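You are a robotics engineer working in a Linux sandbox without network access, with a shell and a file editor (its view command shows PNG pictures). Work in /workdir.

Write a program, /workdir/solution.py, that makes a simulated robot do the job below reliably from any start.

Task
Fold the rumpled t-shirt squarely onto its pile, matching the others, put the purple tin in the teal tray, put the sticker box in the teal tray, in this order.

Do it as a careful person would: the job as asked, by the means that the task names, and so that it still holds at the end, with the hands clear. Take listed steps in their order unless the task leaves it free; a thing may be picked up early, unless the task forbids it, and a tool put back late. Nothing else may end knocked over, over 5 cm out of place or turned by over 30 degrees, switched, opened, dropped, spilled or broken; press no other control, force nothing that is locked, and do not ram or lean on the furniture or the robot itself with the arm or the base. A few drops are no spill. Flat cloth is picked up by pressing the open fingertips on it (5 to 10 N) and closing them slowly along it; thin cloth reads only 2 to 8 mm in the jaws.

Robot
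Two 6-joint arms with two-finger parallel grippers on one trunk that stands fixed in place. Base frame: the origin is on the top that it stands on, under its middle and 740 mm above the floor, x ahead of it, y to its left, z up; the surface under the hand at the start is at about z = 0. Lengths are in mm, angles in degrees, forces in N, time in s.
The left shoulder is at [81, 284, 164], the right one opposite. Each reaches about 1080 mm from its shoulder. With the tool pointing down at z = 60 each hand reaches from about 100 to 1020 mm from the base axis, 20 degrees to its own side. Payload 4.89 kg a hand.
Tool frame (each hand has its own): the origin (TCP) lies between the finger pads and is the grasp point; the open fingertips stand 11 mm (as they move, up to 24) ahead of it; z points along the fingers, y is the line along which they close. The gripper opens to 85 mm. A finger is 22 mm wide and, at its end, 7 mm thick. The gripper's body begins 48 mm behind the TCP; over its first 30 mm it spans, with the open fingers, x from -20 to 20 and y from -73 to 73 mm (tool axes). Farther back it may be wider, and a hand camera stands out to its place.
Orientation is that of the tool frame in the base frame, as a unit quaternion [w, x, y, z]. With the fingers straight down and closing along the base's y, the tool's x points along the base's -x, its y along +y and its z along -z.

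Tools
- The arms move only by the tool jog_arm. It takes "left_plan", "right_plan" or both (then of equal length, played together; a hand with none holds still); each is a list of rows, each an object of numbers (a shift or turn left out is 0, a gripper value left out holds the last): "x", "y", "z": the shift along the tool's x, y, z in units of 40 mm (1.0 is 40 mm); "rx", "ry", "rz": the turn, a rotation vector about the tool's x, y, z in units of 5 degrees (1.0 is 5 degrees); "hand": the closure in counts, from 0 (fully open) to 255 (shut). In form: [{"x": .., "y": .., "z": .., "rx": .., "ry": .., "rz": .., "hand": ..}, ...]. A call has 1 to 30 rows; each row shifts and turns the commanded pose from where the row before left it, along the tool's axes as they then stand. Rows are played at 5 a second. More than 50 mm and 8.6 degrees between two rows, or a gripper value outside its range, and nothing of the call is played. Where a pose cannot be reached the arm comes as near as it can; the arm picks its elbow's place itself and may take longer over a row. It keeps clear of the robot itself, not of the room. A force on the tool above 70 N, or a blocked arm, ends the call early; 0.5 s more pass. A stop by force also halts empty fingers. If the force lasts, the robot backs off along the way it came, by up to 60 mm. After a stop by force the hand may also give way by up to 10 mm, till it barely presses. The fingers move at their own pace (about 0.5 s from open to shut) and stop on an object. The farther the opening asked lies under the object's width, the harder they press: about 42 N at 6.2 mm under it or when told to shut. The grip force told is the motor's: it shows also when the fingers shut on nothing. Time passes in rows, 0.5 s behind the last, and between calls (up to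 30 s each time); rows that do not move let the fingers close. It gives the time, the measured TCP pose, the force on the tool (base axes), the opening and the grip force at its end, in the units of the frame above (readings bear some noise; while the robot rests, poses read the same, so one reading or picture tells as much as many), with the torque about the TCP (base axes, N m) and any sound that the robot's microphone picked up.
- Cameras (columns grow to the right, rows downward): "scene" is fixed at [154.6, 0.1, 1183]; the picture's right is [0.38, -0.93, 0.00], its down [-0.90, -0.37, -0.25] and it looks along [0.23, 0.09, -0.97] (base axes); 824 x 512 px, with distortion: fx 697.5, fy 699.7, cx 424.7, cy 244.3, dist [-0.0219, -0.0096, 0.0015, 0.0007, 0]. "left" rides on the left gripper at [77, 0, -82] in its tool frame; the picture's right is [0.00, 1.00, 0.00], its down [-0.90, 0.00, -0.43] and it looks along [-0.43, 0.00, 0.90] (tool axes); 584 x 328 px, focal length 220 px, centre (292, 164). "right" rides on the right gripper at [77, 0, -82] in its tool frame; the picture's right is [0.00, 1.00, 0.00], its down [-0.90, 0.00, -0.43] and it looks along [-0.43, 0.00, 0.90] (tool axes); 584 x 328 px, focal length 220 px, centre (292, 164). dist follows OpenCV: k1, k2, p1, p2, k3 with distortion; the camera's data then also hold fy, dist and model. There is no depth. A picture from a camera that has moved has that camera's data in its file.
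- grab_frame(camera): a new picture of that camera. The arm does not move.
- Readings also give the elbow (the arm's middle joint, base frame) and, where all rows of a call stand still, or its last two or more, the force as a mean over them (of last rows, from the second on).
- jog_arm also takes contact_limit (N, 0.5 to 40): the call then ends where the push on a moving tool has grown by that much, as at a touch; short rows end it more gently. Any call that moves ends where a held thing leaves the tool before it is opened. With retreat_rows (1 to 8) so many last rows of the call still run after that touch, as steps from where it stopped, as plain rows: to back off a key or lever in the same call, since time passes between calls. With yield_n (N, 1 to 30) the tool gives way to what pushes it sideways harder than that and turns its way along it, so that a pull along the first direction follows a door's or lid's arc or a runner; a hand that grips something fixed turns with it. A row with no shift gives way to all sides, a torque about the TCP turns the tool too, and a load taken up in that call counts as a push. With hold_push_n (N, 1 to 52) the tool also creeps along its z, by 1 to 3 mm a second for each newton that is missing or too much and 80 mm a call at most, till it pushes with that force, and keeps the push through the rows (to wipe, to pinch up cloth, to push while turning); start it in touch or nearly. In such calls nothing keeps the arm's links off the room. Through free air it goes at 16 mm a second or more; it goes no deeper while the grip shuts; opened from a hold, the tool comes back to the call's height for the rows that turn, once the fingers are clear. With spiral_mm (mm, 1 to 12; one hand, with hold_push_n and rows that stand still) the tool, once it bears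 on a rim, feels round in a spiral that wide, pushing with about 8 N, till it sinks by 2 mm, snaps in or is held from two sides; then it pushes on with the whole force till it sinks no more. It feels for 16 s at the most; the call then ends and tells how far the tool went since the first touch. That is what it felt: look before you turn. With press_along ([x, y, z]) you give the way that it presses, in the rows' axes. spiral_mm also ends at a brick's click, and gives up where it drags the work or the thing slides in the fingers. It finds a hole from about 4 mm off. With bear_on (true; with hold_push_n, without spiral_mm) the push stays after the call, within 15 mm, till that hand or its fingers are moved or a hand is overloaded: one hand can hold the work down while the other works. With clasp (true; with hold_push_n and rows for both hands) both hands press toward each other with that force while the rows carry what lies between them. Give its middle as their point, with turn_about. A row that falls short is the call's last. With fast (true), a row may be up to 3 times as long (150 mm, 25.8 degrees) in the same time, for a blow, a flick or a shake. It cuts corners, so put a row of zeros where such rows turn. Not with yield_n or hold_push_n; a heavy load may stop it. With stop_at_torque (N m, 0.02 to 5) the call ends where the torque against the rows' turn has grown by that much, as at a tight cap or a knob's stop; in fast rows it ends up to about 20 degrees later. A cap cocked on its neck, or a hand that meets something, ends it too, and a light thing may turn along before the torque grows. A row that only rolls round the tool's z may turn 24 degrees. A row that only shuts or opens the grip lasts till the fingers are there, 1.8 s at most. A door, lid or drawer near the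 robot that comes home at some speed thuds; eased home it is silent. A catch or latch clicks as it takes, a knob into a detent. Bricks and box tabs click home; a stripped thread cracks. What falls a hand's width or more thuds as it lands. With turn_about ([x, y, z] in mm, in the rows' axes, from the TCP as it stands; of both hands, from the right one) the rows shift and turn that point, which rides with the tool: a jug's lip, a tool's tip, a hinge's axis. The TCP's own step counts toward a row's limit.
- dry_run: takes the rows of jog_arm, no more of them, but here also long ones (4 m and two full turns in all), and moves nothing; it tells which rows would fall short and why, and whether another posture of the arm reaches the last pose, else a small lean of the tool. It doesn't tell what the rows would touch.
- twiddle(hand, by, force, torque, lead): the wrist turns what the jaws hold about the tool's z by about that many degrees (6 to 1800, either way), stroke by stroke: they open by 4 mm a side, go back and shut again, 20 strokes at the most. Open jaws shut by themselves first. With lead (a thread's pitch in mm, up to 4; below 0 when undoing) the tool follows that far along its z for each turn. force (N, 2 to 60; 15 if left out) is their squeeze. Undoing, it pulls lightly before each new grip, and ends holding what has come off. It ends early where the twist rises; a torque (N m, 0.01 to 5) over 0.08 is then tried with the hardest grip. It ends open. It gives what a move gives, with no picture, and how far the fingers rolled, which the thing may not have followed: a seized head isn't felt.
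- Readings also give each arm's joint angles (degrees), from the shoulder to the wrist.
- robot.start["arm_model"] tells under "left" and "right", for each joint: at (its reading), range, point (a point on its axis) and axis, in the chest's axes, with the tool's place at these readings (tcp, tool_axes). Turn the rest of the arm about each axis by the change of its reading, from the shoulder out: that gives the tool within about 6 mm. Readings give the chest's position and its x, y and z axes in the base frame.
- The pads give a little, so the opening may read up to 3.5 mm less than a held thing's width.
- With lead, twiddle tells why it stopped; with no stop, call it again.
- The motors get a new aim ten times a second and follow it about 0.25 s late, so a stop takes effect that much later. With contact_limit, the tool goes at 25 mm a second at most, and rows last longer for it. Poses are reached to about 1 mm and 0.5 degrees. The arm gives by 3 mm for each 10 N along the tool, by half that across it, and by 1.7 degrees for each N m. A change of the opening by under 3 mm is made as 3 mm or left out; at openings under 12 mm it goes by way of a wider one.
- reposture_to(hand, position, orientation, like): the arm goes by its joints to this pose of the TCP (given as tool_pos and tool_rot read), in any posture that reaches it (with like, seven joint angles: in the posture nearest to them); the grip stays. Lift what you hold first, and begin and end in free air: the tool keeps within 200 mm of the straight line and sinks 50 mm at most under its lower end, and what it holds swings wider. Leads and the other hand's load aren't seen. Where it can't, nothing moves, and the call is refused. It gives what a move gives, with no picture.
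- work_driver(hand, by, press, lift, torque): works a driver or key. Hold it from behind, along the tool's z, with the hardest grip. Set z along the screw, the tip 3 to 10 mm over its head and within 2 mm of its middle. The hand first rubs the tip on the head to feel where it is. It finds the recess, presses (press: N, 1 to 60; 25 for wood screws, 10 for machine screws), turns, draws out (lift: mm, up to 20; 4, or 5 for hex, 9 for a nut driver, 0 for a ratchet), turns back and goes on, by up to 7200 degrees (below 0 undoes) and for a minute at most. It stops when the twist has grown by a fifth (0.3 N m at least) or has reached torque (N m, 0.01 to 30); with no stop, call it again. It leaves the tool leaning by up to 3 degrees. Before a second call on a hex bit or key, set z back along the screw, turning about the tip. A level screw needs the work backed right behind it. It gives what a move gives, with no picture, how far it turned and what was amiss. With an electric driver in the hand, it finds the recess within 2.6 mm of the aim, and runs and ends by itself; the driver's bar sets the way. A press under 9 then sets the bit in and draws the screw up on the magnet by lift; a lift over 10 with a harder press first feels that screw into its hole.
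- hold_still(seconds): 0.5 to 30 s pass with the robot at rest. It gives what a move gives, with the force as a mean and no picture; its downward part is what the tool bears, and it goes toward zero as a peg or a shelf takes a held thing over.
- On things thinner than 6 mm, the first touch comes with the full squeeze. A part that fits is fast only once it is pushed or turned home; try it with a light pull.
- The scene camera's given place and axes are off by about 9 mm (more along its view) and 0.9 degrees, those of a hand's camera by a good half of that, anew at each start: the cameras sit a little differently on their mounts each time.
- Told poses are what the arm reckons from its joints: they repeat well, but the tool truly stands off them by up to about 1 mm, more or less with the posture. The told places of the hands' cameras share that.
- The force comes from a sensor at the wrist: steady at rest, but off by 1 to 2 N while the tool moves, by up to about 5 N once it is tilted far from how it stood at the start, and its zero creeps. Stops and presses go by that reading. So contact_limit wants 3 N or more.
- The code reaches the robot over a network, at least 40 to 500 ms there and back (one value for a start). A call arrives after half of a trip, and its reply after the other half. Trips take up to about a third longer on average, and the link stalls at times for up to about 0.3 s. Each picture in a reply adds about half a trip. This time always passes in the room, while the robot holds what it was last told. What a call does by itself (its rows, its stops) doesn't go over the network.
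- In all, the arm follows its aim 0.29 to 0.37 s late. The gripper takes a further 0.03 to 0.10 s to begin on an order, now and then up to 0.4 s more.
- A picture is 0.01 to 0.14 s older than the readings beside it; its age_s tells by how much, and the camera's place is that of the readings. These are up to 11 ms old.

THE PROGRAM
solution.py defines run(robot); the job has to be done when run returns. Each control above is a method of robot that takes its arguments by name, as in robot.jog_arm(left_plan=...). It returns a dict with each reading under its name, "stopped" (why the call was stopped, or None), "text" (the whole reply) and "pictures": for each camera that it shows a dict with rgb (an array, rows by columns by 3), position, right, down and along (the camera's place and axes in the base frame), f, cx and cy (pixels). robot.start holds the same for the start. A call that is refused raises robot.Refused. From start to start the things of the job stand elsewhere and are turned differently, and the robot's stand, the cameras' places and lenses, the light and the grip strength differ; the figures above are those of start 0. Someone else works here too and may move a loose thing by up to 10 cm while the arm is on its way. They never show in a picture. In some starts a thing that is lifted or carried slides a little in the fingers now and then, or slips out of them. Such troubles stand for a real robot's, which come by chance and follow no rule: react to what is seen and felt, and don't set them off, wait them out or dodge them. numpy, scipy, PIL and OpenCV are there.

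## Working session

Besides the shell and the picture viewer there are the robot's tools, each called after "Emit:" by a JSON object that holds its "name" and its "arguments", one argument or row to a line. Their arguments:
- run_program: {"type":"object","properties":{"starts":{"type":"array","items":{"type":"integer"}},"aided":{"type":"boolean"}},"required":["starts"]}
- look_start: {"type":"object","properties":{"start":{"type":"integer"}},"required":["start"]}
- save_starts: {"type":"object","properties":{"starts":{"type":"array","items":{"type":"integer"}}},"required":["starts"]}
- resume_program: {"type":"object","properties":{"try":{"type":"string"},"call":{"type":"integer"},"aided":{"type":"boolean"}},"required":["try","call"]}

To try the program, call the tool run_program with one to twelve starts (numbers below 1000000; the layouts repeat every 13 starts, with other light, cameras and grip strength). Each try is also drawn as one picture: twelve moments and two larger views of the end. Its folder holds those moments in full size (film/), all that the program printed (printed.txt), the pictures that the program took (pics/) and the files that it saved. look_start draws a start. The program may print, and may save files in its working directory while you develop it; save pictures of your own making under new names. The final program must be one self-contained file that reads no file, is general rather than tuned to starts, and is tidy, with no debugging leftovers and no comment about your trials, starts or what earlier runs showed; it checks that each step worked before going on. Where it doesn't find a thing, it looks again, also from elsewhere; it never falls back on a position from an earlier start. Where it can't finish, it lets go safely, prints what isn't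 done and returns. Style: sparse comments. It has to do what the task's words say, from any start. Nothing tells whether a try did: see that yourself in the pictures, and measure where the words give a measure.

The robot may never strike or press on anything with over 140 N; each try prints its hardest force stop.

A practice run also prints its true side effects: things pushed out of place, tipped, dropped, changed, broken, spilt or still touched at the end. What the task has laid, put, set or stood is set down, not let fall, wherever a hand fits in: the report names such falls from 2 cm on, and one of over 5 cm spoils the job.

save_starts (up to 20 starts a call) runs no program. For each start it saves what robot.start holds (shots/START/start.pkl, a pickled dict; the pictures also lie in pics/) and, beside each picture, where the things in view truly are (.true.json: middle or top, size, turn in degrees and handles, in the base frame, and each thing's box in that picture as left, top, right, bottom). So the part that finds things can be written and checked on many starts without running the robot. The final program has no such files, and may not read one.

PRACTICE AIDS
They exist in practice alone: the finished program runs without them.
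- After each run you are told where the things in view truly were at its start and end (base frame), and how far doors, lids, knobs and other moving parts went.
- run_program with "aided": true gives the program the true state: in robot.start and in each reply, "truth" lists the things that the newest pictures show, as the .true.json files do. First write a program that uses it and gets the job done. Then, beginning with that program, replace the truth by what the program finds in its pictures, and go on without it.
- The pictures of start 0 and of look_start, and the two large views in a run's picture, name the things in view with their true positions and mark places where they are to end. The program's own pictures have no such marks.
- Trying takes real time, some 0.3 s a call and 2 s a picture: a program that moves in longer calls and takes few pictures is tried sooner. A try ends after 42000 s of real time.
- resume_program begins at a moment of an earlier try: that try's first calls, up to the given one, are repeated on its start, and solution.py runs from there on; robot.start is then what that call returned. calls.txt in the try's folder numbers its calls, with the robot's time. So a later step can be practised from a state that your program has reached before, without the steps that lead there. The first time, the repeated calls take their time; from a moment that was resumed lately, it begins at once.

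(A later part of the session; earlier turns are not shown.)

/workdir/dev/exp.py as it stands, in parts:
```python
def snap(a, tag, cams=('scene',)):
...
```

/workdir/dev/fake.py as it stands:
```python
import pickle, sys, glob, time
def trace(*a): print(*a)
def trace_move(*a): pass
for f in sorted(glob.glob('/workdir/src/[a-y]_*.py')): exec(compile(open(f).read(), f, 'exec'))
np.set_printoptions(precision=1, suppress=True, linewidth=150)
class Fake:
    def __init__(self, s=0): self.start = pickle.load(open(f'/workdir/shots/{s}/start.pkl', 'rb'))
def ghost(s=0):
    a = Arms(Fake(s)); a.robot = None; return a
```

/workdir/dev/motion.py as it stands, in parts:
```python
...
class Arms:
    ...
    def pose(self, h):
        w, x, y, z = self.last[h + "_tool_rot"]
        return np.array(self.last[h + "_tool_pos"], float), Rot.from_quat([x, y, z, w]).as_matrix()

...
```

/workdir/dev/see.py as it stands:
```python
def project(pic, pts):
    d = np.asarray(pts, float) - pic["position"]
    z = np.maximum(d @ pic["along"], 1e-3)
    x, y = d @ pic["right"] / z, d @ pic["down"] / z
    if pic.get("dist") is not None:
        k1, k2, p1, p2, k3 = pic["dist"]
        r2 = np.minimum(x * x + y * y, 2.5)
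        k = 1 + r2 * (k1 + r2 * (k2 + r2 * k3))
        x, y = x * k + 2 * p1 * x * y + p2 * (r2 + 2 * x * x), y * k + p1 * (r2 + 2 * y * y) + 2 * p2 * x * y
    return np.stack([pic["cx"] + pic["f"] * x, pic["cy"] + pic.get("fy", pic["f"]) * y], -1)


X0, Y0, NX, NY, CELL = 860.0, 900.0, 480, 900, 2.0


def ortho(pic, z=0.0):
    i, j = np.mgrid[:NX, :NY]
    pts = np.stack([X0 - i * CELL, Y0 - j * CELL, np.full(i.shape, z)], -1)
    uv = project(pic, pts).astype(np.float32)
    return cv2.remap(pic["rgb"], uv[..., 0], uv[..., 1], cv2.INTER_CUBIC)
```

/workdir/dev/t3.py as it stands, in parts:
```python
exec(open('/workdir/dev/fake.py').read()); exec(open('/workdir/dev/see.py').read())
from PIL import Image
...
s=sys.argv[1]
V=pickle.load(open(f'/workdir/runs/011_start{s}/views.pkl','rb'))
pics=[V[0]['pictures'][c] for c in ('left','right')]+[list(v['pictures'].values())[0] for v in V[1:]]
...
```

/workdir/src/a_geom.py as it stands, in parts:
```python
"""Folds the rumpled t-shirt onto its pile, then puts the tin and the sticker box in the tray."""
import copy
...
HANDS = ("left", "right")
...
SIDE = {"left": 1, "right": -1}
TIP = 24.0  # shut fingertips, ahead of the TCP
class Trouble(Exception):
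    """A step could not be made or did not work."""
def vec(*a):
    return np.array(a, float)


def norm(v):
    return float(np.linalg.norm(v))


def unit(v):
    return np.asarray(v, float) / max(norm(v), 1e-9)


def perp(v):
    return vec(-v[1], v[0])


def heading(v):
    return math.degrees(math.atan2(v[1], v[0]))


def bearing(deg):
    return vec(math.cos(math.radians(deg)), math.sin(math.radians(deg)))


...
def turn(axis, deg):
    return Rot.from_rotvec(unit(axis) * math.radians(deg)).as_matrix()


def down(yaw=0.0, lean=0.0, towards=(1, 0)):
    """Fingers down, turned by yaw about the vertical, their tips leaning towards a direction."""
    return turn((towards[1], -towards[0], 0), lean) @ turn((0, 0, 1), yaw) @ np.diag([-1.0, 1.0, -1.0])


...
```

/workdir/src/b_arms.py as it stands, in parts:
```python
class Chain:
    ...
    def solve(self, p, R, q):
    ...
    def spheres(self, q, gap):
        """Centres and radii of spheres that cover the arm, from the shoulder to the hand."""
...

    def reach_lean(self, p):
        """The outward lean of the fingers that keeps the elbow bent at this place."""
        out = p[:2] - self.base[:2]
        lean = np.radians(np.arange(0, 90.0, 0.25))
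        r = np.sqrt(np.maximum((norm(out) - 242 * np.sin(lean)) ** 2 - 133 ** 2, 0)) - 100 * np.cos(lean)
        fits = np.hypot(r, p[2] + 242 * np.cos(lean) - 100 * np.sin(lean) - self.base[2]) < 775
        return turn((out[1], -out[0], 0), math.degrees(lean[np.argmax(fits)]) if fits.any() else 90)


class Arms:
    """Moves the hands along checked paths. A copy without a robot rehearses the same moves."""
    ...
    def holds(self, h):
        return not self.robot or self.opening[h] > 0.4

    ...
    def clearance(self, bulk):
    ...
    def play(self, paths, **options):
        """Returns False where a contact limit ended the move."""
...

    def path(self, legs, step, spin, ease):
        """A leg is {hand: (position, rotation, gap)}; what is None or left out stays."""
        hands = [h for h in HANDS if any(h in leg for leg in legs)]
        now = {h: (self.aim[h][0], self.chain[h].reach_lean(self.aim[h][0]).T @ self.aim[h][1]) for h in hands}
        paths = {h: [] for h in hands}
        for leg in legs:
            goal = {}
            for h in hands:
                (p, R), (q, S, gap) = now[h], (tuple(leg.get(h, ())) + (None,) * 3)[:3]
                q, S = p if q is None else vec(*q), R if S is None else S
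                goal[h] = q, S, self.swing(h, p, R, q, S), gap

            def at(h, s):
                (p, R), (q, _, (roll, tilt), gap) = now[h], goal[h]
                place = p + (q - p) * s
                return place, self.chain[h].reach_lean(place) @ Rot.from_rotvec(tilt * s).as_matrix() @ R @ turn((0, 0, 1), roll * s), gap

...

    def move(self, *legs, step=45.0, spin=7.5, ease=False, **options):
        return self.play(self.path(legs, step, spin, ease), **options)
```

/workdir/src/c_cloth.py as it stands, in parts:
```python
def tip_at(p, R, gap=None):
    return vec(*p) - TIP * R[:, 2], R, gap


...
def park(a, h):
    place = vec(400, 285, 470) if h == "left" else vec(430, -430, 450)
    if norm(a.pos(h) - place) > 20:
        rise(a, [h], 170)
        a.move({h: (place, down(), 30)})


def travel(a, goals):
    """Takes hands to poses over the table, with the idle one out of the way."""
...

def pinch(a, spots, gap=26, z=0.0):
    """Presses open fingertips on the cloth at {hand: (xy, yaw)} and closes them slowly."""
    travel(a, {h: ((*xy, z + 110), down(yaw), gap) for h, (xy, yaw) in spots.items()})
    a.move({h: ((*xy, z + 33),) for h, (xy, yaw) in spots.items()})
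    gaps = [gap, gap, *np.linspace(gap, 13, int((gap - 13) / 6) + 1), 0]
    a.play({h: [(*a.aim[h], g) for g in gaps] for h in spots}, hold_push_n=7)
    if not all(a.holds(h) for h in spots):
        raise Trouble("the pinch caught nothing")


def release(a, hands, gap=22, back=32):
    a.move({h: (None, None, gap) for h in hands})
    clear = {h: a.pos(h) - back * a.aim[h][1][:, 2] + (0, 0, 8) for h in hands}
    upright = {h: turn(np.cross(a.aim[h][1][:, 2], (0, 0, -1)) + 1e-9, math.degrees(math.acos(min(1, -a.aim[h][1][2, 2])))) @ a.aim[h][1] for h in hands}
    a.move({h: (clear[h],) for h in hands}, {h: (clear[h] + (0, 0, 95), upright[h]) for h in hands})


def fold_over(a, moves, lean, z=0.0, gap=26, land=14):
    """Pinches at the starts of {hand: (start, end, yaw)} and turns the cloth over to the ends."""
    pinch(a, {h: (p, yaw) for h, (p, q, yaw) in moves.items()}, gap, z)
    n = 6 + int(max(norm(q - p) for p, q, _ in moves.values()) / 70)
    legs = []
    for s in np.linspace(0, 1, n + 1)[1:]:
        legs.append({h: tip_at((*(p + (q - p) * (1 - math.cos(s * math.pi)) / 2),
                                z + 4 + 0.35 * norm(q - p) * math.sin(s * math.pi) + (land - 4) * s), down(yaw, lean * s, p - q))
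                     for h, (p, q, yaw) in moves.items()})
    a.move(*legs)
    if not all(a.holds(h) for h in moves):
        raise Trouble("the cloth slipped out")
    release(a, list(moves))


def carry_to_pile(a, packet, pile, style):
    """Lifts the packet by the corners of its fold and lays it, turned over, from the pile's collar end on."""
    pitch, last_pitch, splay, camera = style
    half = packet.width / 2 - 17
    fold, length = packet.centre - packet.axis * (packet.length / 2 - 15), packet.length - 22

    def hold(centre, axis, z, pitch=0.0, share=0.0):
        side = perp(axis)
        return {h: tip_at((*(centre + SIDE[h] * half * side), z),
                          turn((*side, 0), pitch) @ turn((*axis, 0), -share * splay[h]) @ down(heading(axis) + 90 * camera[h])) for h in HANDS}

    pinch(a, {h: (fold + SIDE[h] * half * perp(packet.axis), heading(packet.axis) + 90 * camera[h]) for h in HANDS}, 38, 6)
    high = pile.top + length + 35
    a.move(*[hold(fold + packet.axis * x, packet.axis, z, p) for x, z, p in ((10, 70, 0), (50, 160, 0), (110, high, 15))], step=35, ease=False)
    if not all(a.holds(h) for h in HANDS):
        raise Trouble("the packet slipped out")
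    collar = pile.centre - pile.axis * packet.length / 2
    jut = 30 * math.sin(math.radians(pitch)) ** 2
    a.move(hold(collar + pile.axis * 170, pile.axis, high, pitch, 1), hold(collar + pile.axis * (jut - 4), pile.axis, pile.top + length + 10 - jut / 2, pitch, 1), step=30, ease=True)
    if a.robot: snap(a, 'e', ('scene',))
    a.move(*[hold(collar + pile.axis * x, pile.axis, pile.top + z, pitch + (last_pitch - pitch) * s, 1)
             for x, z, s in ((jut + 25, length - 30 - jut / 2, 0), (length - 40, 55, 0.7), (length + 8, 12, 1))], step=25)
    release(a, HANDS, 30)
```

```bash
cd /workdir; cut -c1-420 runs/013_start10/log.txt | head -30; python3 - <<'E'
from PIL import Image
import pickle
W=Image.new('RGB',(1700,1000))
d='/workdir/runs/013_start10/'
for i,t in enumerate(['e_scene','f_scene','f_right','g_right']):
    p=list(pickle.load(open(d+t+'.pkl','rb'))['pictures'].values())[0]['rgb']
    im=Image.fromarray(p)
    if 'right' in t: im=im.resize((850,477),Image.LANCZOS)
    W.paste(im,((i%2)*850,(i//2)*512))
W.save('pics/v.png')
E
```

```text
    #1 t=205.9 w=65808 n=13  | l [456, 146, 116] e=[1, 1, 0] F=[-0.2, -0.3, 0.7] g=38.4/0.0 | r [455, -4, 115] e=[0, 0, -1] F=[-0.1, 0.1, 0.2] g=37.5/0.0  
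           [[639, 99, 5], [636, 14, 8], [548, 33, 8], [533, 97, 23]] [648, 60, 2] 0.28 41.0
    #2 t=207.9 w=65825 n=2  | l [455, 146, 40] e=[1, 1, 2] F=[0.3, -0.1, 0.5] g=38.4/0.1 | r [454, -4, 39] e=[0, 1, 0] F=[0.0, 0.3, 0.6] g=37.5/0.1  
           [[639, 99, 5], [636, 15, 8], [548, 33, 8], [532, 97, 23]] [648, 60, 2] 0.28 42.0
    #3 t=216.0 w=65990 n=8 {'hold_push_n': 7} | l [456, 146, 33] e=[1, 1, -6] F=[1.1, 0.6, 7.3] g=6.3/12.7 | r [455, -4, 32] e=[0, 1, -7] F=[0.4, 0.3, 5.6] g=8.1/15.1  
           [[628, 106, 7], [630, 15, 13], [545, 33, 9], [526, 97, 22]] [644, 61, 2] 0.26 48.0
    #4 t=218.5 w=66027 n=9  | l [571, 146, 304] e=[1, 1, -3] F=[0.0, -0.5, 0.0] g=4.8/28.1 | r [570, -6, 304] e=[-1, -1, -3] F=[0.4, 0.6, -0.1] g=6.9/12.0  
           [[570, 132, 93], [577, -5, 93], [558, 18, 166], [577, 89, 172]] [539, 53, 71] 0.09 295.0
    #5 t=224.1 w=66100 n=24  | l [181, -199, 267] e=[0, 2, -1] F=[0.5, -1.2, 0.4] g=4.5/29.1 | r [187, -350, 265] e=[0, 0, -2] F=[1.7, -0.7, 1.4] g=6.3/10.5  
           [[175, -234, 64], [182, -382, 61], [165, -360, 131], [187, -264, 143]] [170, -298, 55] 0.1 263.0
SNAP e scene {'name': 'orange t-shirt', 'centre': [168.0, -293.0, 161.0], 'corners': [[135.0, -202.0, 121.0], [149.0, -392.0, 61.0], [216.0, -394.0, 92.0], [203.0, -198.0, 81.0]], 'top_z': 263.0, 'own_corners': [[175.0, -234.0, 64.0], [181.0, -382.0, 61.0], [164.0, -360.0, 131.0], [186.0, -264.0, 143.0]], 'lies_open': 0.1, 'neck': [170.0, -298.0, 55.0]}
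    #7 t=227.6 w=66168 n=12  | l [372, -194, 81] e=[-1, 0, -1] F=[-1.8, -1.1, 4.4] g=4.8/28.5 | r [378, -344, 80] e=[-1, 0, -2] F=[-0.1, -0.8, 4.0] g=7.2/11.7  
           [[206, -239, 65], [214, -406, 50], [215, -354, 70], [252, -260, 68]] [174, -305, 56] 0.3 90.0
    #8 t=229.1 w=66188 n=1  | l [372, -194, 80] e=[-1, 0, -1] F=[0.4, 0.0, 0.8] g=29.7/0.1 | r [378, -344, 80] e=[0, 0, -2] F=[1.6, -0.8, 4.5] g=30.9/0.1  
           [[203, -239, 62], [210, -406, 46], [214, -355, 68], [249, -260, 66]] [172, -305, 54] 0.3 91.0
    #9 t=231.4 w=66206 n=8  | l [394, -182, 204] e=[0, 1, -2] F=[0.0, -0.1, -0.2] g=29.7/0.0 | r [400, -332, 204] e=[0, 0, -2] F=[-0.6, 0.2, -0.1] g=30.0/0.0  
           [[203, -239, 64], [210, -406, 47], [214, -355, 69], [250, -260, 67]] [172, -305, 56] 0.3 91.0
    #10 t=234.7 w=66208 n=12  | l [401, 286, 468] e=[1, 1, -2] F=[-0.2, -0.2, 0.2] g=29.7/0.0  
           [[203, -239, 64], [210, -406, 47], [214, -355, 69], [250, -260, 67]] [172, -305, 56] 0.3 91.0
    #11 t=238.2 w=66211 n=14  | r [420, -281, 328] e=[0, 0, -2] F=[0.5, -0.8, 0.9] g=85.2/0.1  
           [[203, -239, 64], [210, -406, 47], [214, -355, 69], [250, -260, 67]] [172, -305, 56] 0.3 91.0
SNAP f scene {'name': 'orange t-shirt', 'centre': [271.0, -292.0, 68.0], 'corners': [[161.0, -204.0, 62.0], [179.0, -403.0, 54.0], [372.0, -367.0, 79.0], [353.0, -184.0, 72.0]], 'top_z': 91.0, 'own_corners': [[203.0, -239.0, 64.0], [210.0, -406.0, 47.0], [214.0, -355.0, 69.0], [250.0, -260.0, 67.0]], 'lies_open': 0.3, 'neck': [172.0, -305.0, 56.0]}
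SNAP f right {'name': 'orange t-shirt', 'centre': [271.0, -292.0, 68.0], 'corners': [[161.0, -204.0, 62.0], [179.0, -403.0, 54.0], [372.0, -367.0, 79.0], [353.0, -184.0, 72.0]], 'top_z': 91.0, 'own_corners': [[203.0, -239.0, 64.0], [210.0, -406.0, 47.0], [214.0, -355.0, 69.0], [250.0, -260.0, 67.0]], 'lies_open': 0.3, 'neck': [172.0, -305.0, 56.0]}
    #14 t=245.6 w=66219 n=30  | r [299, -188, 247] e=[0, 0, -3] F=[0.1, -0.2, 0.3] g=85.2/0.0  
           [[203, -239, 64], [210, -406, 47], [214, -355, 69], [250, -260, 67]] [172, -305, 56] 0.3 91.0
    #15 t=247.7 w=66220 n=7  | r [267, -150, 247] e=[1, 0, -3] F=[-0.3, -0.1, 0.3] g=85.2/0.0  
           [[203, -239, 64], [210, -406, 47], [214, -355, 69], [250, -260, 67]] [172, -305, 56] 0.3 91.0
SNAP g right {'name': 'orange t-shirt', 'centre': [271.0, -292.0, 68.0], 'corners': [[161.0, -204.0, 62.0], [179.0, -403.0, 54.0], [372.0, -367.0, 79.0], [353.0, -184.0, 72.0]], 'top_z': 91.0, 'own_corners': [[203.0, -239.0, 64.0], [210.0, -406.0, 47.0], [214.0, -355.0, 69.0], [250.0, -260.0, 67.0]], 'lies_open': 0.3, 'neck': [172.0, -305.0, 56.0]}
```

View /workdir/pics/v.png

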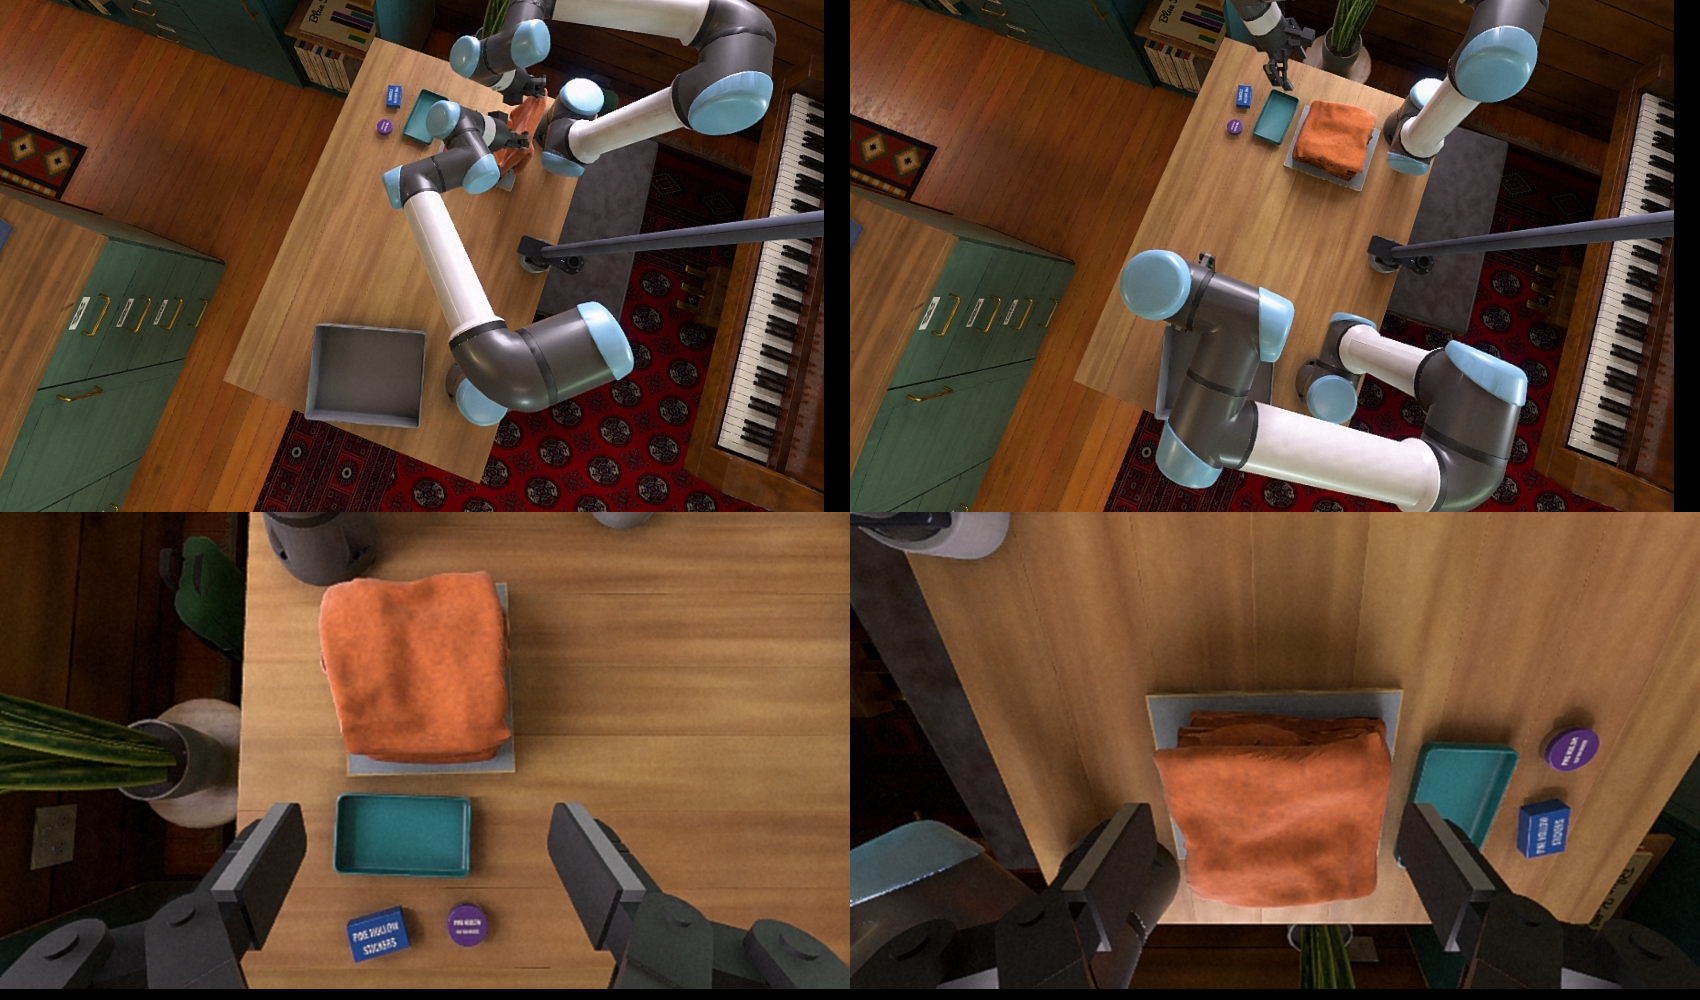

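```bash
cd /workdir; python3 - <<'E'
s=open('src/c_cloth.py').read()
i=s.index('def pinch'); j=s.index('def release')
s=s[:i]+'''def pinch(a, spots, gap=26, z=0.0):
    """Presses open fingertips on the cloth at {hand: (xy, rotation)} and closes them slowly."""
    touch = {h: tip_at((*xy, z + 9 + 11 * abs(R[2, 0])), a.chain[h].reach_lean(vec(*xy, z + 33)) @ R)[0] for h, (xy, R) in spots.items()}
    travel(a, {h: (touch[h] + (0, 0, 70), R, gap) for h, (xy, R) in spots.items()})
    a.move({h: (touch[h],) for h in spots})
    gaps = [gap, gap, *np.linspace(gap, 13, int((gap - 13) / 6) + 1), 0]
    a.play({h: [(*a.aim[h], g) for g in gaps] for h in spots}, hold_push_n=7)
    held(a, spots)


def held(a, hands):
    if not all(a.holds(h) for h in hands):
        raise Trouble("no cloth in the fingers")


'''+s[j:]
s=s.replace("pinch(a, {h: (p, yaw) for h, (p, q, yaw) in moves.items()}, gap, z)","pinch(a, {h: (p, down(yaw)) for h, (p, q, yaw) in moves.items()}, gap, z)")
s=s.replace('''    if not all(a.holds(h) for h in moves):
        raise Trouble("the cloth slipped out")
''','''    held(a, moves)
''')
i=s.index('def carry_to_pile')
s=s[:i]+'''def carry_to_pile(a, packet, pile, style):
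    """Lifts the packet by the corners of its fold and lays it, turned over, from the pile's collar end on."""
    pitch, splay, camera = style
    half, length = packet.width / 2 - 17, packet.length
    fold = packet.centre - packet.axis * (length / 2 - 15)

    def hold(centre, axis, z, share):
        side = perp(axis)
        return {h: tip_at((*(centre + (SIDE[h] * half - 0.2 * splay[h]) * side), z),
                          turn((*side, 0), share * pitch[h]) @ turn((*axis, 0), -splay[h]) @ down(heading(axis) + 90 * camera[h])) for h in HANDS}

    pinch(a, {h: ((p + TIP * R[:, 2])[:2], R) for h, (p, R, _) in hold(fold, packet.axis, 0, 0).items()}, 38, 6)
    high = pile.top + length + 25
    a.move(*[hold(fold + packet.axis * x, packet.axis, z, 0) for x, z in ((10, 70), (45, 160), (80, high))], step=35, reach=False)
    held(a, HANDS)
    collar = pile.centre - pile.axis * length / 2
    a.move(hold(collar + pile.axis * 170, pile.axis, high, 0.6), hold(collar, pile.axis, high - 8, 1), step=30, ease=True, reach=False)
    a.move(*[hold(collar + pile.axis * x, pile.axis, pile.top + z, share)
             for x, z, share in ((2, length, 1), (25, length - 18, 1), (length - 45, 60, 0.8), (length + 3, 14, 0.7))], step=25, reach=False)
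    release(a, HANDS, 30, reach=False)


'''
s=s.replace("def release(a, hands, gap=22, back=32):\n    a.move({h: (None, None, gap) for h in hands})","def release(a, hands, gap=22, back=32, reach=True):\n    a.move({h: (None, None, gap) for h in hands})")
i=s.index('    upright ='); j=s.index('def fold_over')
s=s[:i]+'''    a.move({h: (clear[h],) for h in hands}, {h: (clear[h] + (0, 0, 45),) for h in hands}, reach=reach)


'''+s[j:]
open('src/c_cloth.py','w').write(s)
s=open('src/b_arms.py').read()
s=s.replace("def path(self, legs, step, spin, ease):","def path(self, legs, step, spin, ease, reach):")
s=s.replace("""        now = {h: (self.aim[h][0], self.chain[h].reach_lean(self.aim[h][0]).T @ self.aim[h][1]) for h in hands}
""","""        lean = {h: self.chain[h].reach_lean if reach else lambda p: np.eye(3) for h in hands}
        now = {h: (self.aim[h][0], lean[h](self.aim[h][0]).T @ self.aim[h][1]) for h in hands}
""")
s=s.replace("return place, self.chain[h].reach_lean(place) @ Rot","return place, lean[h](place) @ Rot")
s=s.replace("ease=False, **options):\n        return self.play(self.path(legs, step, spin, ease), **options)","ease=False, reach=True, **options):\n        return self.play(self.path(legs, step, spin, ease, reach), **options)")
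open('src/b_arms.py','w').write(s)
E
cat > dev/t4.py <<'E'
exec(open('/workdir/dev/fake.py').read())
from types import SimpleNamespace as NS
def trace(*a): pass
piles={0:(259,-294,96),1:(264,-269,81),3:(264,-226,86),6:(282,-557,92),7:(258,-566,84),8:(275,-311,96),9:(247,-180,73),12:(236,-240,86)}
YC={6:-150,7:-150,9:145}
orig=Arms.clearance
rec={}
def cl(self,b):
    r=orig(self,b)
    for k,v in r.items():
        if 'things' not in k: rec[k]=min(rec.get(k,1e9),v)
    cc,rr=b['right']; rec['cloth']=min(rec.get('cloth',1e9),(np.linalg.norm(cc[:14,None]-cloth,axis=2)-rr[:14,None]).min()) if b['right'][0][-1,2]>200 and b['right'][0][-1,0]<px-70 else rec.get('cloth',1e9)
    return {k:v+25 for k,v in r.items()}
Arms.clearance=cl
for k in map(int,sys.argv[1:]):
    px,py,yaw=piles[k]
    u=bearing(yaw-90); v=perp(u)
    cloth=np.array([(*(vec(px,py)-u*114+v*t),zz) for t in (-95,-50,0,50,95) for zz in (60,120,180,240)])
    pile=NS(centre=vec(px,py),axis=u,top=54); packet=NS(centre=vec(540,YC.get(k,50)),axis=vec(1,0),length=235,width=192)
    a0=ghost(0); park(a0,'left'); park(a0,'right'); res=[]; why={}
    for pl in (45,60,75):
      for pr in (50,70):
        for sl in (28,35,42):
            for sr in (-15,0,15):
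                for cam in ((-1,1),(1,1)):
                    a=copy.copy(a0); a.aim,a.joints,a.opening=dict(a0.aim),dict(a0.joints),dict(a0.opening); rec.clear()
                    try:
                        carry_to_pile(a,packet,pile,(dict(left=pl,right=pr),dict(left=sl,right=sr),dict(zip(HANDS,cam))))
                        c=rec.pop('cloth'); res.append((round(min(rec.values())),pl,pr,sl,sr,cam,min(rec,key=rec.get),round(c)))
                    except Trouble as e:
                        why[pl,sl,cam]=str(e)
    print(k,*sorted(res,reverse=True)[:10],sep='\n')
    if not res or k==7: print(*why.items(),sep='\n')
E
python3 dev/t4.py 6 > /tmp/o1 & python3 dev/t4.py 7 > /tmp/o2; wait; cat /tmp/o1 /tmp/o2
```

```text
6
(-14, 75, 50, 35, 15, (-1, 1), 'the other arm', 42)
(-14, 60, 50, 35, 15, (-1, 1), 'the other arm', 42)
(-14, 45, 50, 35, 15, (-1, 1), 'the other arm', 42)
7
((45, 28, (-1, 1)), 'the left hand cannot reach [ 340. -462.  333.]')
((45, 28, (1, 1)), 'the left hand cannot reach [ 340. -462.  333.]')
((45, 35, (-1, 1)), 'the left hand cannot reach [ 328. -487.  332.]')
((45, 35, (1, 1)), 'the left hand cannot reach [ 328. -487.  332.]')
((45, 42, (-1, 1)), 'too near the other arm at [ 172. -470.  319.]')
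((45, 42, (1, 1)), 'the left hand cannot reach [ 190. -472.  320.]')
((60, 28, (-1, 1)), 'the left hand cannot reach [ 355. -436.  332.]')
((60, 28, (1, 1)), 'the left hand cannot reach [ 355. -436.  332.]')
((60, 35, (-1, 1)), 'the left hand cannot reach [ 335. -479.  330.]')
((60, 35, (1, 1)), 'the left hand cannot reach [ 335. -479.  330.]')
((60, 42, (-1, 1)), 'too near the other arm at [ 175. -470.  316.]')
((60, 42, (1, 1)), 'the left hand cannot reach [ 220. -475.  319.]')
((75, 28, (-1, 1)), 'the left hand cannot reach [ 357. -436.  330.]')
((75, 28, (1, 1)), 'the left hand cannot reach [ 357. -436.  330.]')
((75, 35, (-1, 1)), 'the left hand cannot reach [ 345. -461.  328.]')
((75, 35, (1, 1)), 'the left hand cannot reach [ 345. -461.  328.]')
((75, 42, (-1, 1)), 'too near the other arm at [ 176. -470.  311.]')
((75, 42, (1, 1)), 'the left hand cannot reach [ 250. -478.  319.]')
```

```bash
cd /workdir; cat > dev/t5.py <<'E'
exec(open('/workdir/dev/fake.py').read())
a=ghost(0)
piles={6:(282,-557,92),7:(258,-566,84)}
def ik(h,p,R,cam):
    c=a.chain[h]; q=a.joints[h]; p0,R0=a.aim[h]
    for s in (0.3,0.6,1): q=c.solve(p0,down(90*cam*s),q)
    R0=down(90*cam)
    r=Rot.from_matrix(R@R0.T).as_rotvec()
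    for s in np.linspace(0.1,1,9):
        q2=c.solve(p0*(1-s)+p*s,Rot.from_rotvec(r*s).as_matrix()@R0,q)
        if q2 is not None: q=q2
    return q2
k=int(sys.argv[1]); px,py,yaw=piles[k]
u=bearing(yaw-90); v=perp(u); half=80
for d in (0,25,50,75):
  B={h:{} for h in HANDS}
  for h in HANDS:
    for pitch in (30,45,60,75):
        for sp in ((30,37,45,55) if h=='left' else (-15,0,15,30)):
          for cam in ((1,-1,0) if h=='left' else (1,)):
            R=turn((*v,0),pitch)@turn((*u,0),-sp)@down(yaw-90+90*cam)
            p=vec(*(vec(px,py)-u*(114-d)+(SIDE[h]*half-0.2*sp)*v),54+240)-24*R[:,2]
            q=ik(h,p,R,cam)
            if q is not None and q[2]>20: B[h][pitch,sp,cam]=a.chain[h].spheres(q,3),q
  best=[]
  for l in B['left']:
    for r in B['right']:
        room=a.clearance({'left':B['left'][l][0],'right':B['right'][r][0]})
        room={k:v for k,v in room.items() if 'things' not in k}
        best.append((round(min(room.values())),l,r,min(room,key=room.get),B['left'][l][1].round().tolist()))
  best.sort(key=lambda b:-b[0]); print(k,d,*best[:3],[b for b in best if b[1][2]==-1][0],sep='\n   ')
E
python3 dev/t5.py 6 > /tmp/o1 & python3 dev/t5.py 7 > /tmp/o2; wait; cat /tmp/o1 /tmp/o2 | sed 's/np.float64//g'
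```

```text
6
   0
   (12, (75, 30, -1), (45, 30, 1), 'the mast, left', [58.0, 52.0, 49.0, 104.0, 13.0, -4.0])
   (12, (75, 30, 0), (30, 0, 1), 'the mast, left', [58.0, 52.0, 49.0, 104.0, 13.0, 86.0])
   (12, (75, 30, 0), (30, 15, 1), 'the mast, left', [58.0, 52.0, 49.0, 104.0, 13.0, 86.0])
   (12, (75, 30, -1), (45, 30, 1), 'the mast, left', [58.0, 52.0, 49.0, 104.0, 13.0, -4.0])
6
   25
   (22, (75, 30, 1), (30, -15, 1), 'the mast, left', [56.0, 54.0, 45.0, 95.0, 13.0, 169.0])
   (22, (75, 30, 1), (30, 0, 1), 'the mast, left', [56.0, 54.0, 45.0, 95.0, 13.0, 169.0])
   (22, (75, 30, 1), (30, 15, 1), 'the mast, left', [56.0, 54.0, 45.0, 95.0, 13.0, 169.0])
   (22, (75, 30, -1), (45, 30, 1), 'the mast, left', [56.0, 54.0, 45.0, 95.0, 13.0, -11.0])
6
   50
   (34, (75, 30, 1), (30, -15, 1), 'the mast, left', [55.0, 56.0, 39.0, 85.0, 13.0, 162.0])
   (34, (75, 30, 1), (30, 0, 1), 'the mast, left', [55.0, 56.0, 39.0, 85.0, 13.0, 162.0])
   (34, (75, 30, 1), (30, 15, 1), 'the mast, left', [55.0, 56.0, 39.0, 85.0, 13.0, 162.0])
   (34, (75, 30, -1), (30, 15, 1), 'the mast, left', [55.0, 56.0, 39.0, 85.0, 13.0, -18.0])
6
   75
   (47, (75, 30, 1), (30, -15, 1), 'the mast, left', [53.0, 58.0, 32.0, 75.0, 13.0, 156.0])
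   (47, (75, 30, 1), (30, 0, 1), 'the mast, left', [53.0, 58.0, 32.0, 75.0, 13.0, 156.0])
   (47, (75, 30, 1), (30, 15, 1), 'the mast, left', [53.0, 58.0, 32.0, 75.0, 13.0, 156.0])
   (47, (75, 30, -1), (30, 15, 1), 'the mast, left', [53.0, 59.0, 32.0, 75.0, 13.0, -24.0])
7
   0
   (13, (75, 30, 1), (30, 0, 1), 'the mast, left', [59.0, 59.0, 29.0, 61.0, 15.0, 145.0])
   (13, (75, 30, 1), (30, 15, 1), 'the mast, left', [59.0, 59.0, 29.0, 61.0, 15.0, 145.0])
   (13, (75, 30, 1), (45, 0, 1), 'the mast, left', [59.0, 59.0, 29.0, 61.0, 15.0, 145.0])
   (13, (75, 30, -1), (45, 30, 1), 'the mast, left', [59.0, 59.0, 29.0, 61.0, 15.0, -35.0])
7
   25
   (18, (75, 37, 1), (30, 0, 1), 'the mast, left', [57.0, 53.0, 46.0, 94.0, 12.0, 166.0])
   (18, (75, 37, 1), (30, 15, 1), 'the mast, left', [57.0, 53.0, 46.0, 94.0, 12.0, 166.0])
   (18, (75, 37, 1), (45, 0, 1), 'the mast, left', [57.0, 53.0, 46.0, 94.0, 12.0, 166.0])
   (18, (75, 37, -1), (45, 30, 1), 'the mast, left', [57.0, 53.0, 46.0, 94.0, 12.0, -14.0])
7
   50
   (29, (75, 37, 1), (30, -15, 1), 'the mast, left', [56.0, 56.0, 39.0, 84.0, 12.0, 159.0])
   (29, (75, 37, 1), (30, 0, 1), 'the mast, left', [56.0, 56.0, 39.0, 84.0, 12.0, 159.0])
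   (29, (75, 37, 1), (30, 15, 1), 'the mast, left', [56.0, 56.0, 39.0, 84.0, 12.0, 159.0])
   (29, (75, 37, -1), (45, 30, 1), 'the mast, left', [56.0, 56.0, 39.0, 84.0, 12.0, -21.0])
7
   75
   (42, (75, 37, 1), (30, -15, 1), 'the mast, left', [54.0, 59.0, 31.0, 74.0, 12.0, 154.0])
   (42, (75, 37, 1), (30, 0, 1), 'the mast, left', [54.0, 59.0, 31.0, 74.0, 12.0, 154.0])
   (42, (75, 37, 1), (30, 15, 1), 'the mast, left', [54.0, 59.0, 31.0, 74.0, 12.0, 154.0])
   (42, (75, 37, -1), (30, 15, 1), 'the mast, left', [54.0, 59.0, 31.0, 74.0, 12.0, -26.0])
```

```bash
cd /workdir; python3 - <<'E'
s=open('src/b_arms.py').read()
s=s.replace('''    def reach_lean(self, p):''','''    def stretch(self, p, R):
        """The distance from the shoulder to the first wrist joint at this pose."""
        wrist = p - 242 * R[:, 2] - self.base
        out = math.sqrt(max(norm(wrist[:2]) ** 2 - 133 ** 2, 0))
        ahead = bearing(heading(wrist) + np.sign(self.base[1]) * math.degrees(math.atan2(133, out)))
        along, up = unit((R[:2, 2] @ ahead, R[2, 2]))
        return math.hypot(out + 100 * up, wrist[2] - 100 * along)

    def reach_lean(self, p):''')
open('src/b_arms.py','w').write(s)
s=open('src/c_cloth.py').read()
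i=s.index('def carry_to_pile')
s=s[:i]+'''def carry_to_pile(a, packet, pile, splay, pitch):
    """Lifts the packet by the corners of its fold and lays it, turned over, from the pile's collar end on."""
    half, length = packet.width / 2 - 17, packet.length

    def hold(centre, z, yaw, share):
        axis, leg = bearing(yaw), {}
        for h in HANDS:
            tip = *(centre + (SIDE[h] * half - 0.2 * splay[h]) * perp(axis)), z
            for angle in np.arange(share * pitch[h], -25, -2.0):
                leg[h] = tip_at(tip, turn((*perp(axis), 0), angle) @ turn((*axis, 0), -splay[h]) @ down(yaw - 90 * SIDE[h]))
                if a.chain[h].stretch(*leg[h][:2]) < 788:
                    break
        return leg

    def follow(*keys, step):
        keys = np.array([(*centre, *rest) for centre, *rest in keys])
        fine = np.concatenate([np.linspace(p, q, math.ceil(norm((q - p)[:3]) / step) + 1)[1:] for p, q in zip(keys, keys[1:])])
        a.move(*[hold(k[:2], *k[2:]) for k in fine], step=step + 8, reach=False)
        held(a, HANDS)

    fold, before, after = packet.centre - packet.axis * (length / 2 - 15), heading(packet.axis), heading(pile.axis)
    pinch(a, {h: ((p + TIP * R[:, 2])[:2], R) for h, (p, R, _) in hold(fold, 0, before, 0).items()}, 38, 6)
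    high, collar = pile.top + length + 22, pile.centre - pile.axis * length / 2
    lifted = fold + packet.axis * 70, high, before, 0
    near = collar + pile.axis * 45 + perp(pile.axis) * 25, high, after, 0.9
    over = collar, high - 8, after, 1
    follow((fold, 10, before, 0), (fold + packet.axis * 10, 70, before, 0), (fold + packet.axis * 40, 160, before, 0), lifted, step=35)
    follow(lifted, near, step=32)
    follow(near, over, step=12)
    a.move(*[{h: () for h in HANDS}] * 3, reach=False)
    if a.robot: snap(a, 'e', ('scene',))
    follow(over, *[(collar + pile.axis * x, pile.top + z, after, share)
                   for x, z, share in ((3, length - 2, 1), (25, length - 20, 1), (length - 45, 60, 0.8), (length + 3, 14, 0.7))], step=25)
    release(a, HANDS, 30, reach=False)


'''
open('src/c_cloth.py','w').write(s)
s=open('dev/t4.py').read()
i=s.index('    for pl in')
s=s[:i]+'''    for sl,sr,pl,pr in ((20,20,45,45),(25,25,55,45),(30,30,70,45),(30,30,75,45),(33,33,70,45),(33,33,75,40),(36,33,75,45),(36,36,70,45),(33,36,65,35),(30,38,65,45)):
        a=copy.copy(a0); a.aim,a.joints,a.opening=dict(a0.aim),dict(a0.joints),dict(a0.opening); rec.clear()
        try:
            carry_to_pile(a,packet,pile,dict(left=sl,right=sr),dict(left=pl,right=pr))
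            c=rec.pop('cloth'); print(k,sl,sr,pl,pr,round(min(rec.values())),min(rec,key=rec.get),round(c), a.joints['left'].round())
        except Trouble as e:
            print(k,sl,sr,pl,pr,e)
        if k not in (6,7) and sl>20: break
'''
open('dev/t4.py','w').write(s)
E
python3 dev/t4.py 6 0 1 3 > /tmp/o1 & python3 dev/t4.py 7 8 9 12 > /tmp/o2; wait; cat /tmp/o1 /tmp/o2
```

```text
6 20 20 45 45 too near the other arm at [ 237. -427.  330.]
6 25 25 55 45 too near the other arm at [ 392. -469.  103.]
6 30 30 70 45 -6 the other arm 45 [ 49.  65.  29. 100.  47. -27.]
6 30 30 75 45 -7 the other arm 45 [ 49.  64.  29. 101.  47. -27.]
6 33 33 70 45 -4 the other arm 46 [ 47.  66.  29.  98.  38. -26.]
6 33 33 75 40 6 the mast, right 43 [ 47.  66.  29.  99.  38. -26.]
6 36 33 75 45 9 the other arm 46 [ 45.  68.  31.  98.  30. -25.]
6 36 36 70 45 -13 the other arm 47 [ 46.  66.  33. 102.  32. -24.]
6 33 36 65 35 -15 the other arm 40 [ 47.  67.  29.  98.  38. -27.]
6 30 38 65 45 too near the other arm at [ 189. -470.  314.]
0 20 20 45 45 28 the other arm 20 [ 37.  29.  85. 105.  54. -44.]
0 25 25 55 45 23 the other arm 32 [ 35.  30.  87. 105.  47. -45.]
1 20 20 45 45 28 the other arm 15 [ 38.  38.  68.  88.  58. -61.]
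1 25 25 55 45 23 the other arm 20 [ 36.  40.  68.  84.  51. -63.]
3 20 20 45 45 28 the other arm 39 [ 34.  30.  81.  94.  57. -59.]
3 25 25 55 45 23 the other arm 44 [ 31.  32.  81.  90.  51. -62.]
7 20 20 45 45 too near the other arm at [ 234. -416.  332.]
7 25 25 55 45 too near the other arm at [ 222. -435.  329.]
7 30 30 70 45 too near the other arm at [ 301. -485.  178.]
7 30 30 75 45 too near the other arm at [ 301. -485.  178.]
7 33 33 70 45 too near the other arm at [ 348. -490.  132.]
7 33 33 75 40 too near the other arm at [ 378. -493.  102.]
7 36 33 75 45 -15 the other arm 30 [ 51.  64.  31. 110.  51. -32.]
7 36 36 70 45 -24 the other arm 31 [ 51.  64.  31. 110.  50. -32.]
7 33 36 65 35 too near the mast, right at [ 168. -471.  312.]
7 30 38 65 45 too near the other arm at [ 225. -477.  250.]
8 20 20 45 45 28 the other arm 26 [ 38.  32.  80. 104.  54. -43.]
8 25 25 55 45 23 the other arm 37 [ 35.  33.  83. 104.  46. -45.]
9 20 20 45 45 28 the other arm 33 [ 35.  33.  75.  83.  62. -73.]
9 25 25 55 45 23 the other arm 42 [ 33.  36.  73.  77.  56. -75.]
12 20 20 45 45 28 the other arm 7 [ 36.  29.  83.  96.  56. -57.]
12 25 25 55 45 23 the other arm 12 [ 34.  30.  84.  93.  50. -59.]
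```

```bash
cd /workdir; python3 - <<'E'
s=open('src/c_cloth.py').read()
s=s.replace("def carry_to_pile(a, packet, pile, splay, pitch):","def carry_to_pile(a, packet, pile, splay, pitch, dodge):")
s=s.replace("def hold(centre, z, yaw, share):","def hold(centre, z, yaw, share, aside=0):")
s=s.replace("turn((*axis, 0), -splay[h]) @ down(yaw - 90 * SIDE[h]))","turn((*axis, 0), -splay[h] - aside * (h == \"right\")) @ down(yaw - 90 * SIDE[h]))")
s=s.replace("high, before, 0\n","high, before, 0, 0\n").replace("high, after, 0.9\n","high, after, 0.9, 0.7 * dodge\n").replace("high - 8, after, 1\n","high - 8, after, 1, dodge\n")
s=s.replace("follow((fold, 10, before, 0), (fold + packet.axis * 10, 70, before, 0), (fold + packet.axis * 40, 160, before, 0), lifted, step=35)","follow(*[(fold + packet.axis * x, z, before, 0, 0) for x, z in ((0, 10), (10, 70), (40, 160))], lifted, step=35)")
s=s.replace("""pile.top + z, after, share)
                   for x, z, share in ((3, length - 2, 1), (25, length - 20, 1), (length - 45, 60, 0.8), (length + 3, 14, 0.7))], step=25)""","""pile.top + z, after, share, aside)
                   for x, z, share, aside in ((3, length - 2, 1, dodge), (25, length - 20, 1, 0.8 * dodge), (100, length - 90, 0.9, 0), (length - 45, 60, 0.8, 0), (length + 3, 14, 0.7, 0))], step=25)""")
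open('src/c_cloth.py','w').write(s)
s=open('dev/t4.py').read()
i=s.index('    for sl,sr')
s=s[:i]+'''    for sl,sr,pl,pr,dg in itertools.product((33,36,40),(10,18),(75,),(35,45),(0,1,2)):
        dg=(28,32,36)[dg]-sr
        a=copy.copy(a0); a.aim,a.joints,a.opening=dict(a0.aim),dict(a0.joints),dict(a0.opening); rec.clear()
        try:
            carry_to_pile(a,packet,pile,dict(left=sl,right=sr),dict(left=pl,right=pr),dg)
            c=rec.pop('cloth'); res.append((round(min(rec.values())),k,sl,sr,pl,pr,dg,min(rec,key=rec.get),round(c)))
        except Trouble as e:
            pass
    print(*sorted(res,reverse=True)[:12],sep='\\n')
'''
open('dev/t4.py','w').write(s)
E
python3 dev/t4.py 6 > /tmp/o1 & python3 dev/t4.py 7 > /tmp/o2; wait; cat /tmp/o1 /tmp/o2
```

```text
(10, 6, 36, 18, 75, 45, 14, 'the mast, left', 47)
(10, 6, 36, 10, 75, 45, 22, 'the mast, left', 47)
(10, 6, 33, 18, 75, 45, 14, 'the mast, left', 47)
(10, 6, 33, 18, 75, 45, 10, 'the mast, left', 45)
(10, 6, 33, 10, 75, 45, 22, 'the mast, left', 47)
(10, 6, 33, 10, 75, 45, 18, 'the mast, left', 45)
(7, 6, 36, 18, 75, 45, 10, 'the other arm', 45)
(6, 6, 36, 10, 75, 45, 18, 'the other arm', 45)
(3, 6, 40, 18, 75, 45, 14, 'the other arm', 47)
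(3, 6, 40, 10, 75, 45, 22, 'the other arm', 47)
(1, 6, 40, 18, 75, 45, 18, 'the other arm', 48)
(1, 6, 40, 10, 75, 45, 26, 'the other arm', 48)
(8, 7, 33, 18, 75, 45, 14, 'the mast, left', 30)
(8, 7, 33, 18, 75, 45, 10, 'the other arm', 28)
(8, 7, 33, 10, 75, 45, 22, 'the mast, left', 30)
(8, 7, 33, 10, 75, 45, 18, 'the other arm', 28)
(6, 7, 36, 18, 75, 45, 14, 'the other arm', 30)
(6, 7, 36, 10, 75, 45, 22, 'the other arm', 30)
(2, 7, 36, 18, 75, 45, 10, 'the other arm', 28)
(1, 7, 36, 10, 75, 45, 18, 'the other arm', 28)
(-1, 7, 40, 18, 75, 45, 18, 'the mast, right', 32)
(-1, 7, 40, 10, 75, 45, 26, 'the mast, right', 32)
(-1, 7, 36, 18, 75, 45, 18, 'the mast, right', 32)
(-1, 7, 36, 10, 75, 45, 26, 'the mast, right', 32)
```

```bash
cd /workdir; cat > dev/t6.py <<'E'
exec(open('/workdir/dev/fake.py').read()); exec(open('/workdir/dev/see.py').read())
for s in (26,27,28,29,31,32,33,34,35,36,37,38):
    V=pickle.load(open(f'/workdir/runs/011_start{s}/views.pkl','rb'))
    T={}
    for v in V:
        for t in (v['truth']['things'] if isinstance(v['truth'],dict) else v['truth']):
            if 'centre' in t and not (t['name'].startswith('folded') and t['centre'][2]<30): T[t['name']]=t
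    for k in (8,9):
        pic=list(V[k]['pictures'].values())[0]
        im=cv2.GaussianBlur(pic['rgb'].astype(np.float32),(0,0),1.0)+4
        F=np.dstack([np.log(im[...,0]/im[...,1]),np.log(im[...,1]/im[...,2]),np.log(im[...,1])])
        def samp(c,rx,ry,z):
            g=np.stack(np.meshgrid(np.linspace(-rx,rx,15),np.linspace(-ry,ry,15),[0]),-1).reshape(-1,3)+vec(c[0],c[1],z)
            uv=project(pic,g).round().astype(int); ok=(uv[:,0]>=0)&(uv[:,0]<584)&(uv[:,1]>=0)&(uv[:,1]<328)
            return F[uv[ok,1],uv[ok,0]] if ok.sum()>20 else np.full((1,3),np.nan)
        hy=T['orange t-shirt']['centre'][1]
        tab=samp((300,hy),90,110,0); m=np.median(tab,0)
        out=f"{s} {'rl'[k-8]} tab {(m*100).round()} r95 {(np.percentile(tab[:,0]-m[0],[2,98])*100).round()}"
        sh=samp(T['orange t-shirt']['centre'],50,50,70)-m
        out+=f" shirt {(np.median(sh,0)*100).round()} {(np.percentile(sh[:,0],10)*100).round()}"
        for n,r,z in (('purple tin',14,18),('sticker box',15,20),('teal tray',30,4),('shirt basket',70,5)):
            if n in T: out+=f" {n.split()[1]} {(np.median(samp(T[n]['centre'],r,r,z)-m,0)*100).round()}"
        print(out.replace('.',''))
E
python3 dev/t6.py
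```

```text
26 r tab [ 34  41 490] r95 [-3  5] shirt [ 33   0 -28] 260 tin [  3 -77 -32] box [-44 -77 -20] tray [-106  -48  -18]
26 l tab [ 34  43 486] r95 [-5  6] shirt [ 32   4 -30] 240 tin [ -4 -79 -29] box [-47 -79 -17] tray [-100  -51  -14]
27 r tab [ 31  49 475] r95 [-4  5] shirt [ 26  -3 -21] 90 tin [ -4 -75  -7] box [-40 -75   1] tray [-133  -51    5]
27 l tab [ 33  50 494] r95 [-5  7] shirt [ 31   4 -43] 180 tin [ -6 -84 -20] box [-48 -75  13] tray [-116  -52   10]
28 r tab [ 33  35 468] r95 [-4  5] shirt [ 35   9 -44] 290 tin [ -5 -73 -28] box [-48 -74 -21] tray [-99 -43 -24] basket [nan nan nan]
28 l tab [ 35  38 471] r95 [-5  5] shirt [ 33   3 -36] 210 tin [ -14  -39 -102] box [-46 -74 -11] tray [-105  -48  -17] basket [-27 -45  -3]
29 r tab [ 34  41 464] r95 [-4  6] shirt [ 31  -0 -27] 70 tin [ -5 -70 -31] box [-45 -67 -27] tray [-105  -43  -24] basket [-27 -54  -9]
29 l tab [ 33  43 454] r95 [-5  7] shirt [ 31   4 -28] 200 tin [ -3 -81 -40] box [-50 -78 -26] tray [-110  -49  -21] basket [-28 -47   3]
31 r tab [ 32  42 483] r95 [-4  6] shirt [ 32   3 -25] 230 tin [  3 -78 -57] box [-46 -77 -30] tray [-117  -51  -18]
31 l tab [ 29  36 491] r95 [-4  6] shirt [ 32   4 -31] 240 tin [  0 -76 -49] box [-46 -76 -32] tray [-83 -49 -10]
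32 r tab [ 31  41 489] r95 [-5  6] shirt [ 35   9 -47] 300 tin [ -1 -77 -42] box [-54 -81 -36] tray [-102  -45  -29] basket [-27 -49  10]
32 l tab [ 28  40 474] r95 [-4  5] shirt [ 33   5 -33] 230 tin [ -2 -75 -37] box [-47 -74 -20] tray [-89 -48 -22] basket [-28 -48  13]
33 r tab [ 28  42 466] r95 [-3  4] shirt [ 30   1 -27] 60 tin [  4 -55 -43] box [-14 -54 -27] tray [-104  -49  -31] basket [-23 -44 -22]
33 l tab [ 29  37 483] r95 [-3  6] shirt [ 33  14 -45] 270 tin [  2 -63 -40] box [-50 -74 -34] tray [-79 -45 -21] basket [-21 -34 -27]
34 r tab [ 38  55 503] r95 [-6  6] shirt [ 30  -7 -61] 50 tin [  6 -89 -56] box [-55 -86 -16] tray [-114  -56  -51]
34 l tab [ 37  50 496] r95 [-7  6] shirt [ 32   2 -57] 210 tin [ -5 -83 -20] box [-47 -77   4] tray [-106  -57  -42]
35 r tab [ 38  46 449] r95 [-3  5] shirt [28  9 26] 230 tin [ -5 -75  23] box [-49 -77  -8] tray [-120  -44   27] basket [-27 -51  -5]
35 l tab [ 37  48 440] r95 [-4  5] shirt [29  9 31] 200 tin [ -8 -78  31] box [-52 -82  -2] tray [-129  -48   31] basket [-27 -46 -13]
36 r tab [ 32  41 460] r95 [-4  5] shirt [ 35   7 -38] 290 tin [ -4 -75 -25] box [-45 -71  -9] tray [-111  -46  -21] basket [-25 -49 -23]
36 l tab [ 32  45 470] r95 [-4  5] shirt [ 33   7 -34] 260 tin [  0 -90 -39] box [-52 -82 -12] tray [-103  -52  -11] basket [-27 -46  -2]
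37 r tab [ 34  45 482] r95 [-4  5] shirt [ 31  -1 -26] 70 tin [ -4 -72 -29] box [-40 -69 -18] tray [-112  -47  -21]
37 l tab [ 34  48 474] r95 [-5  7] shirt [ 31   6 -26] 200 tin [ 11 -97 -65] box [-59 -89 -44] tray [-99 -51 -11]
38 r tab [ 30  38 459] r95 [-3  6] shirt [ 34   1 -35] 270 tin [ -2 -67 -25] box [-37 -69  -7] tray [-110  -49  -18]
38 l tab [ 37  45 458] r95 [-4  6] shirt [ 32   3 -30] 230 tin [ -2 -78 -28] box [-45 -77 -13] tray [-92 -54  -3]
```

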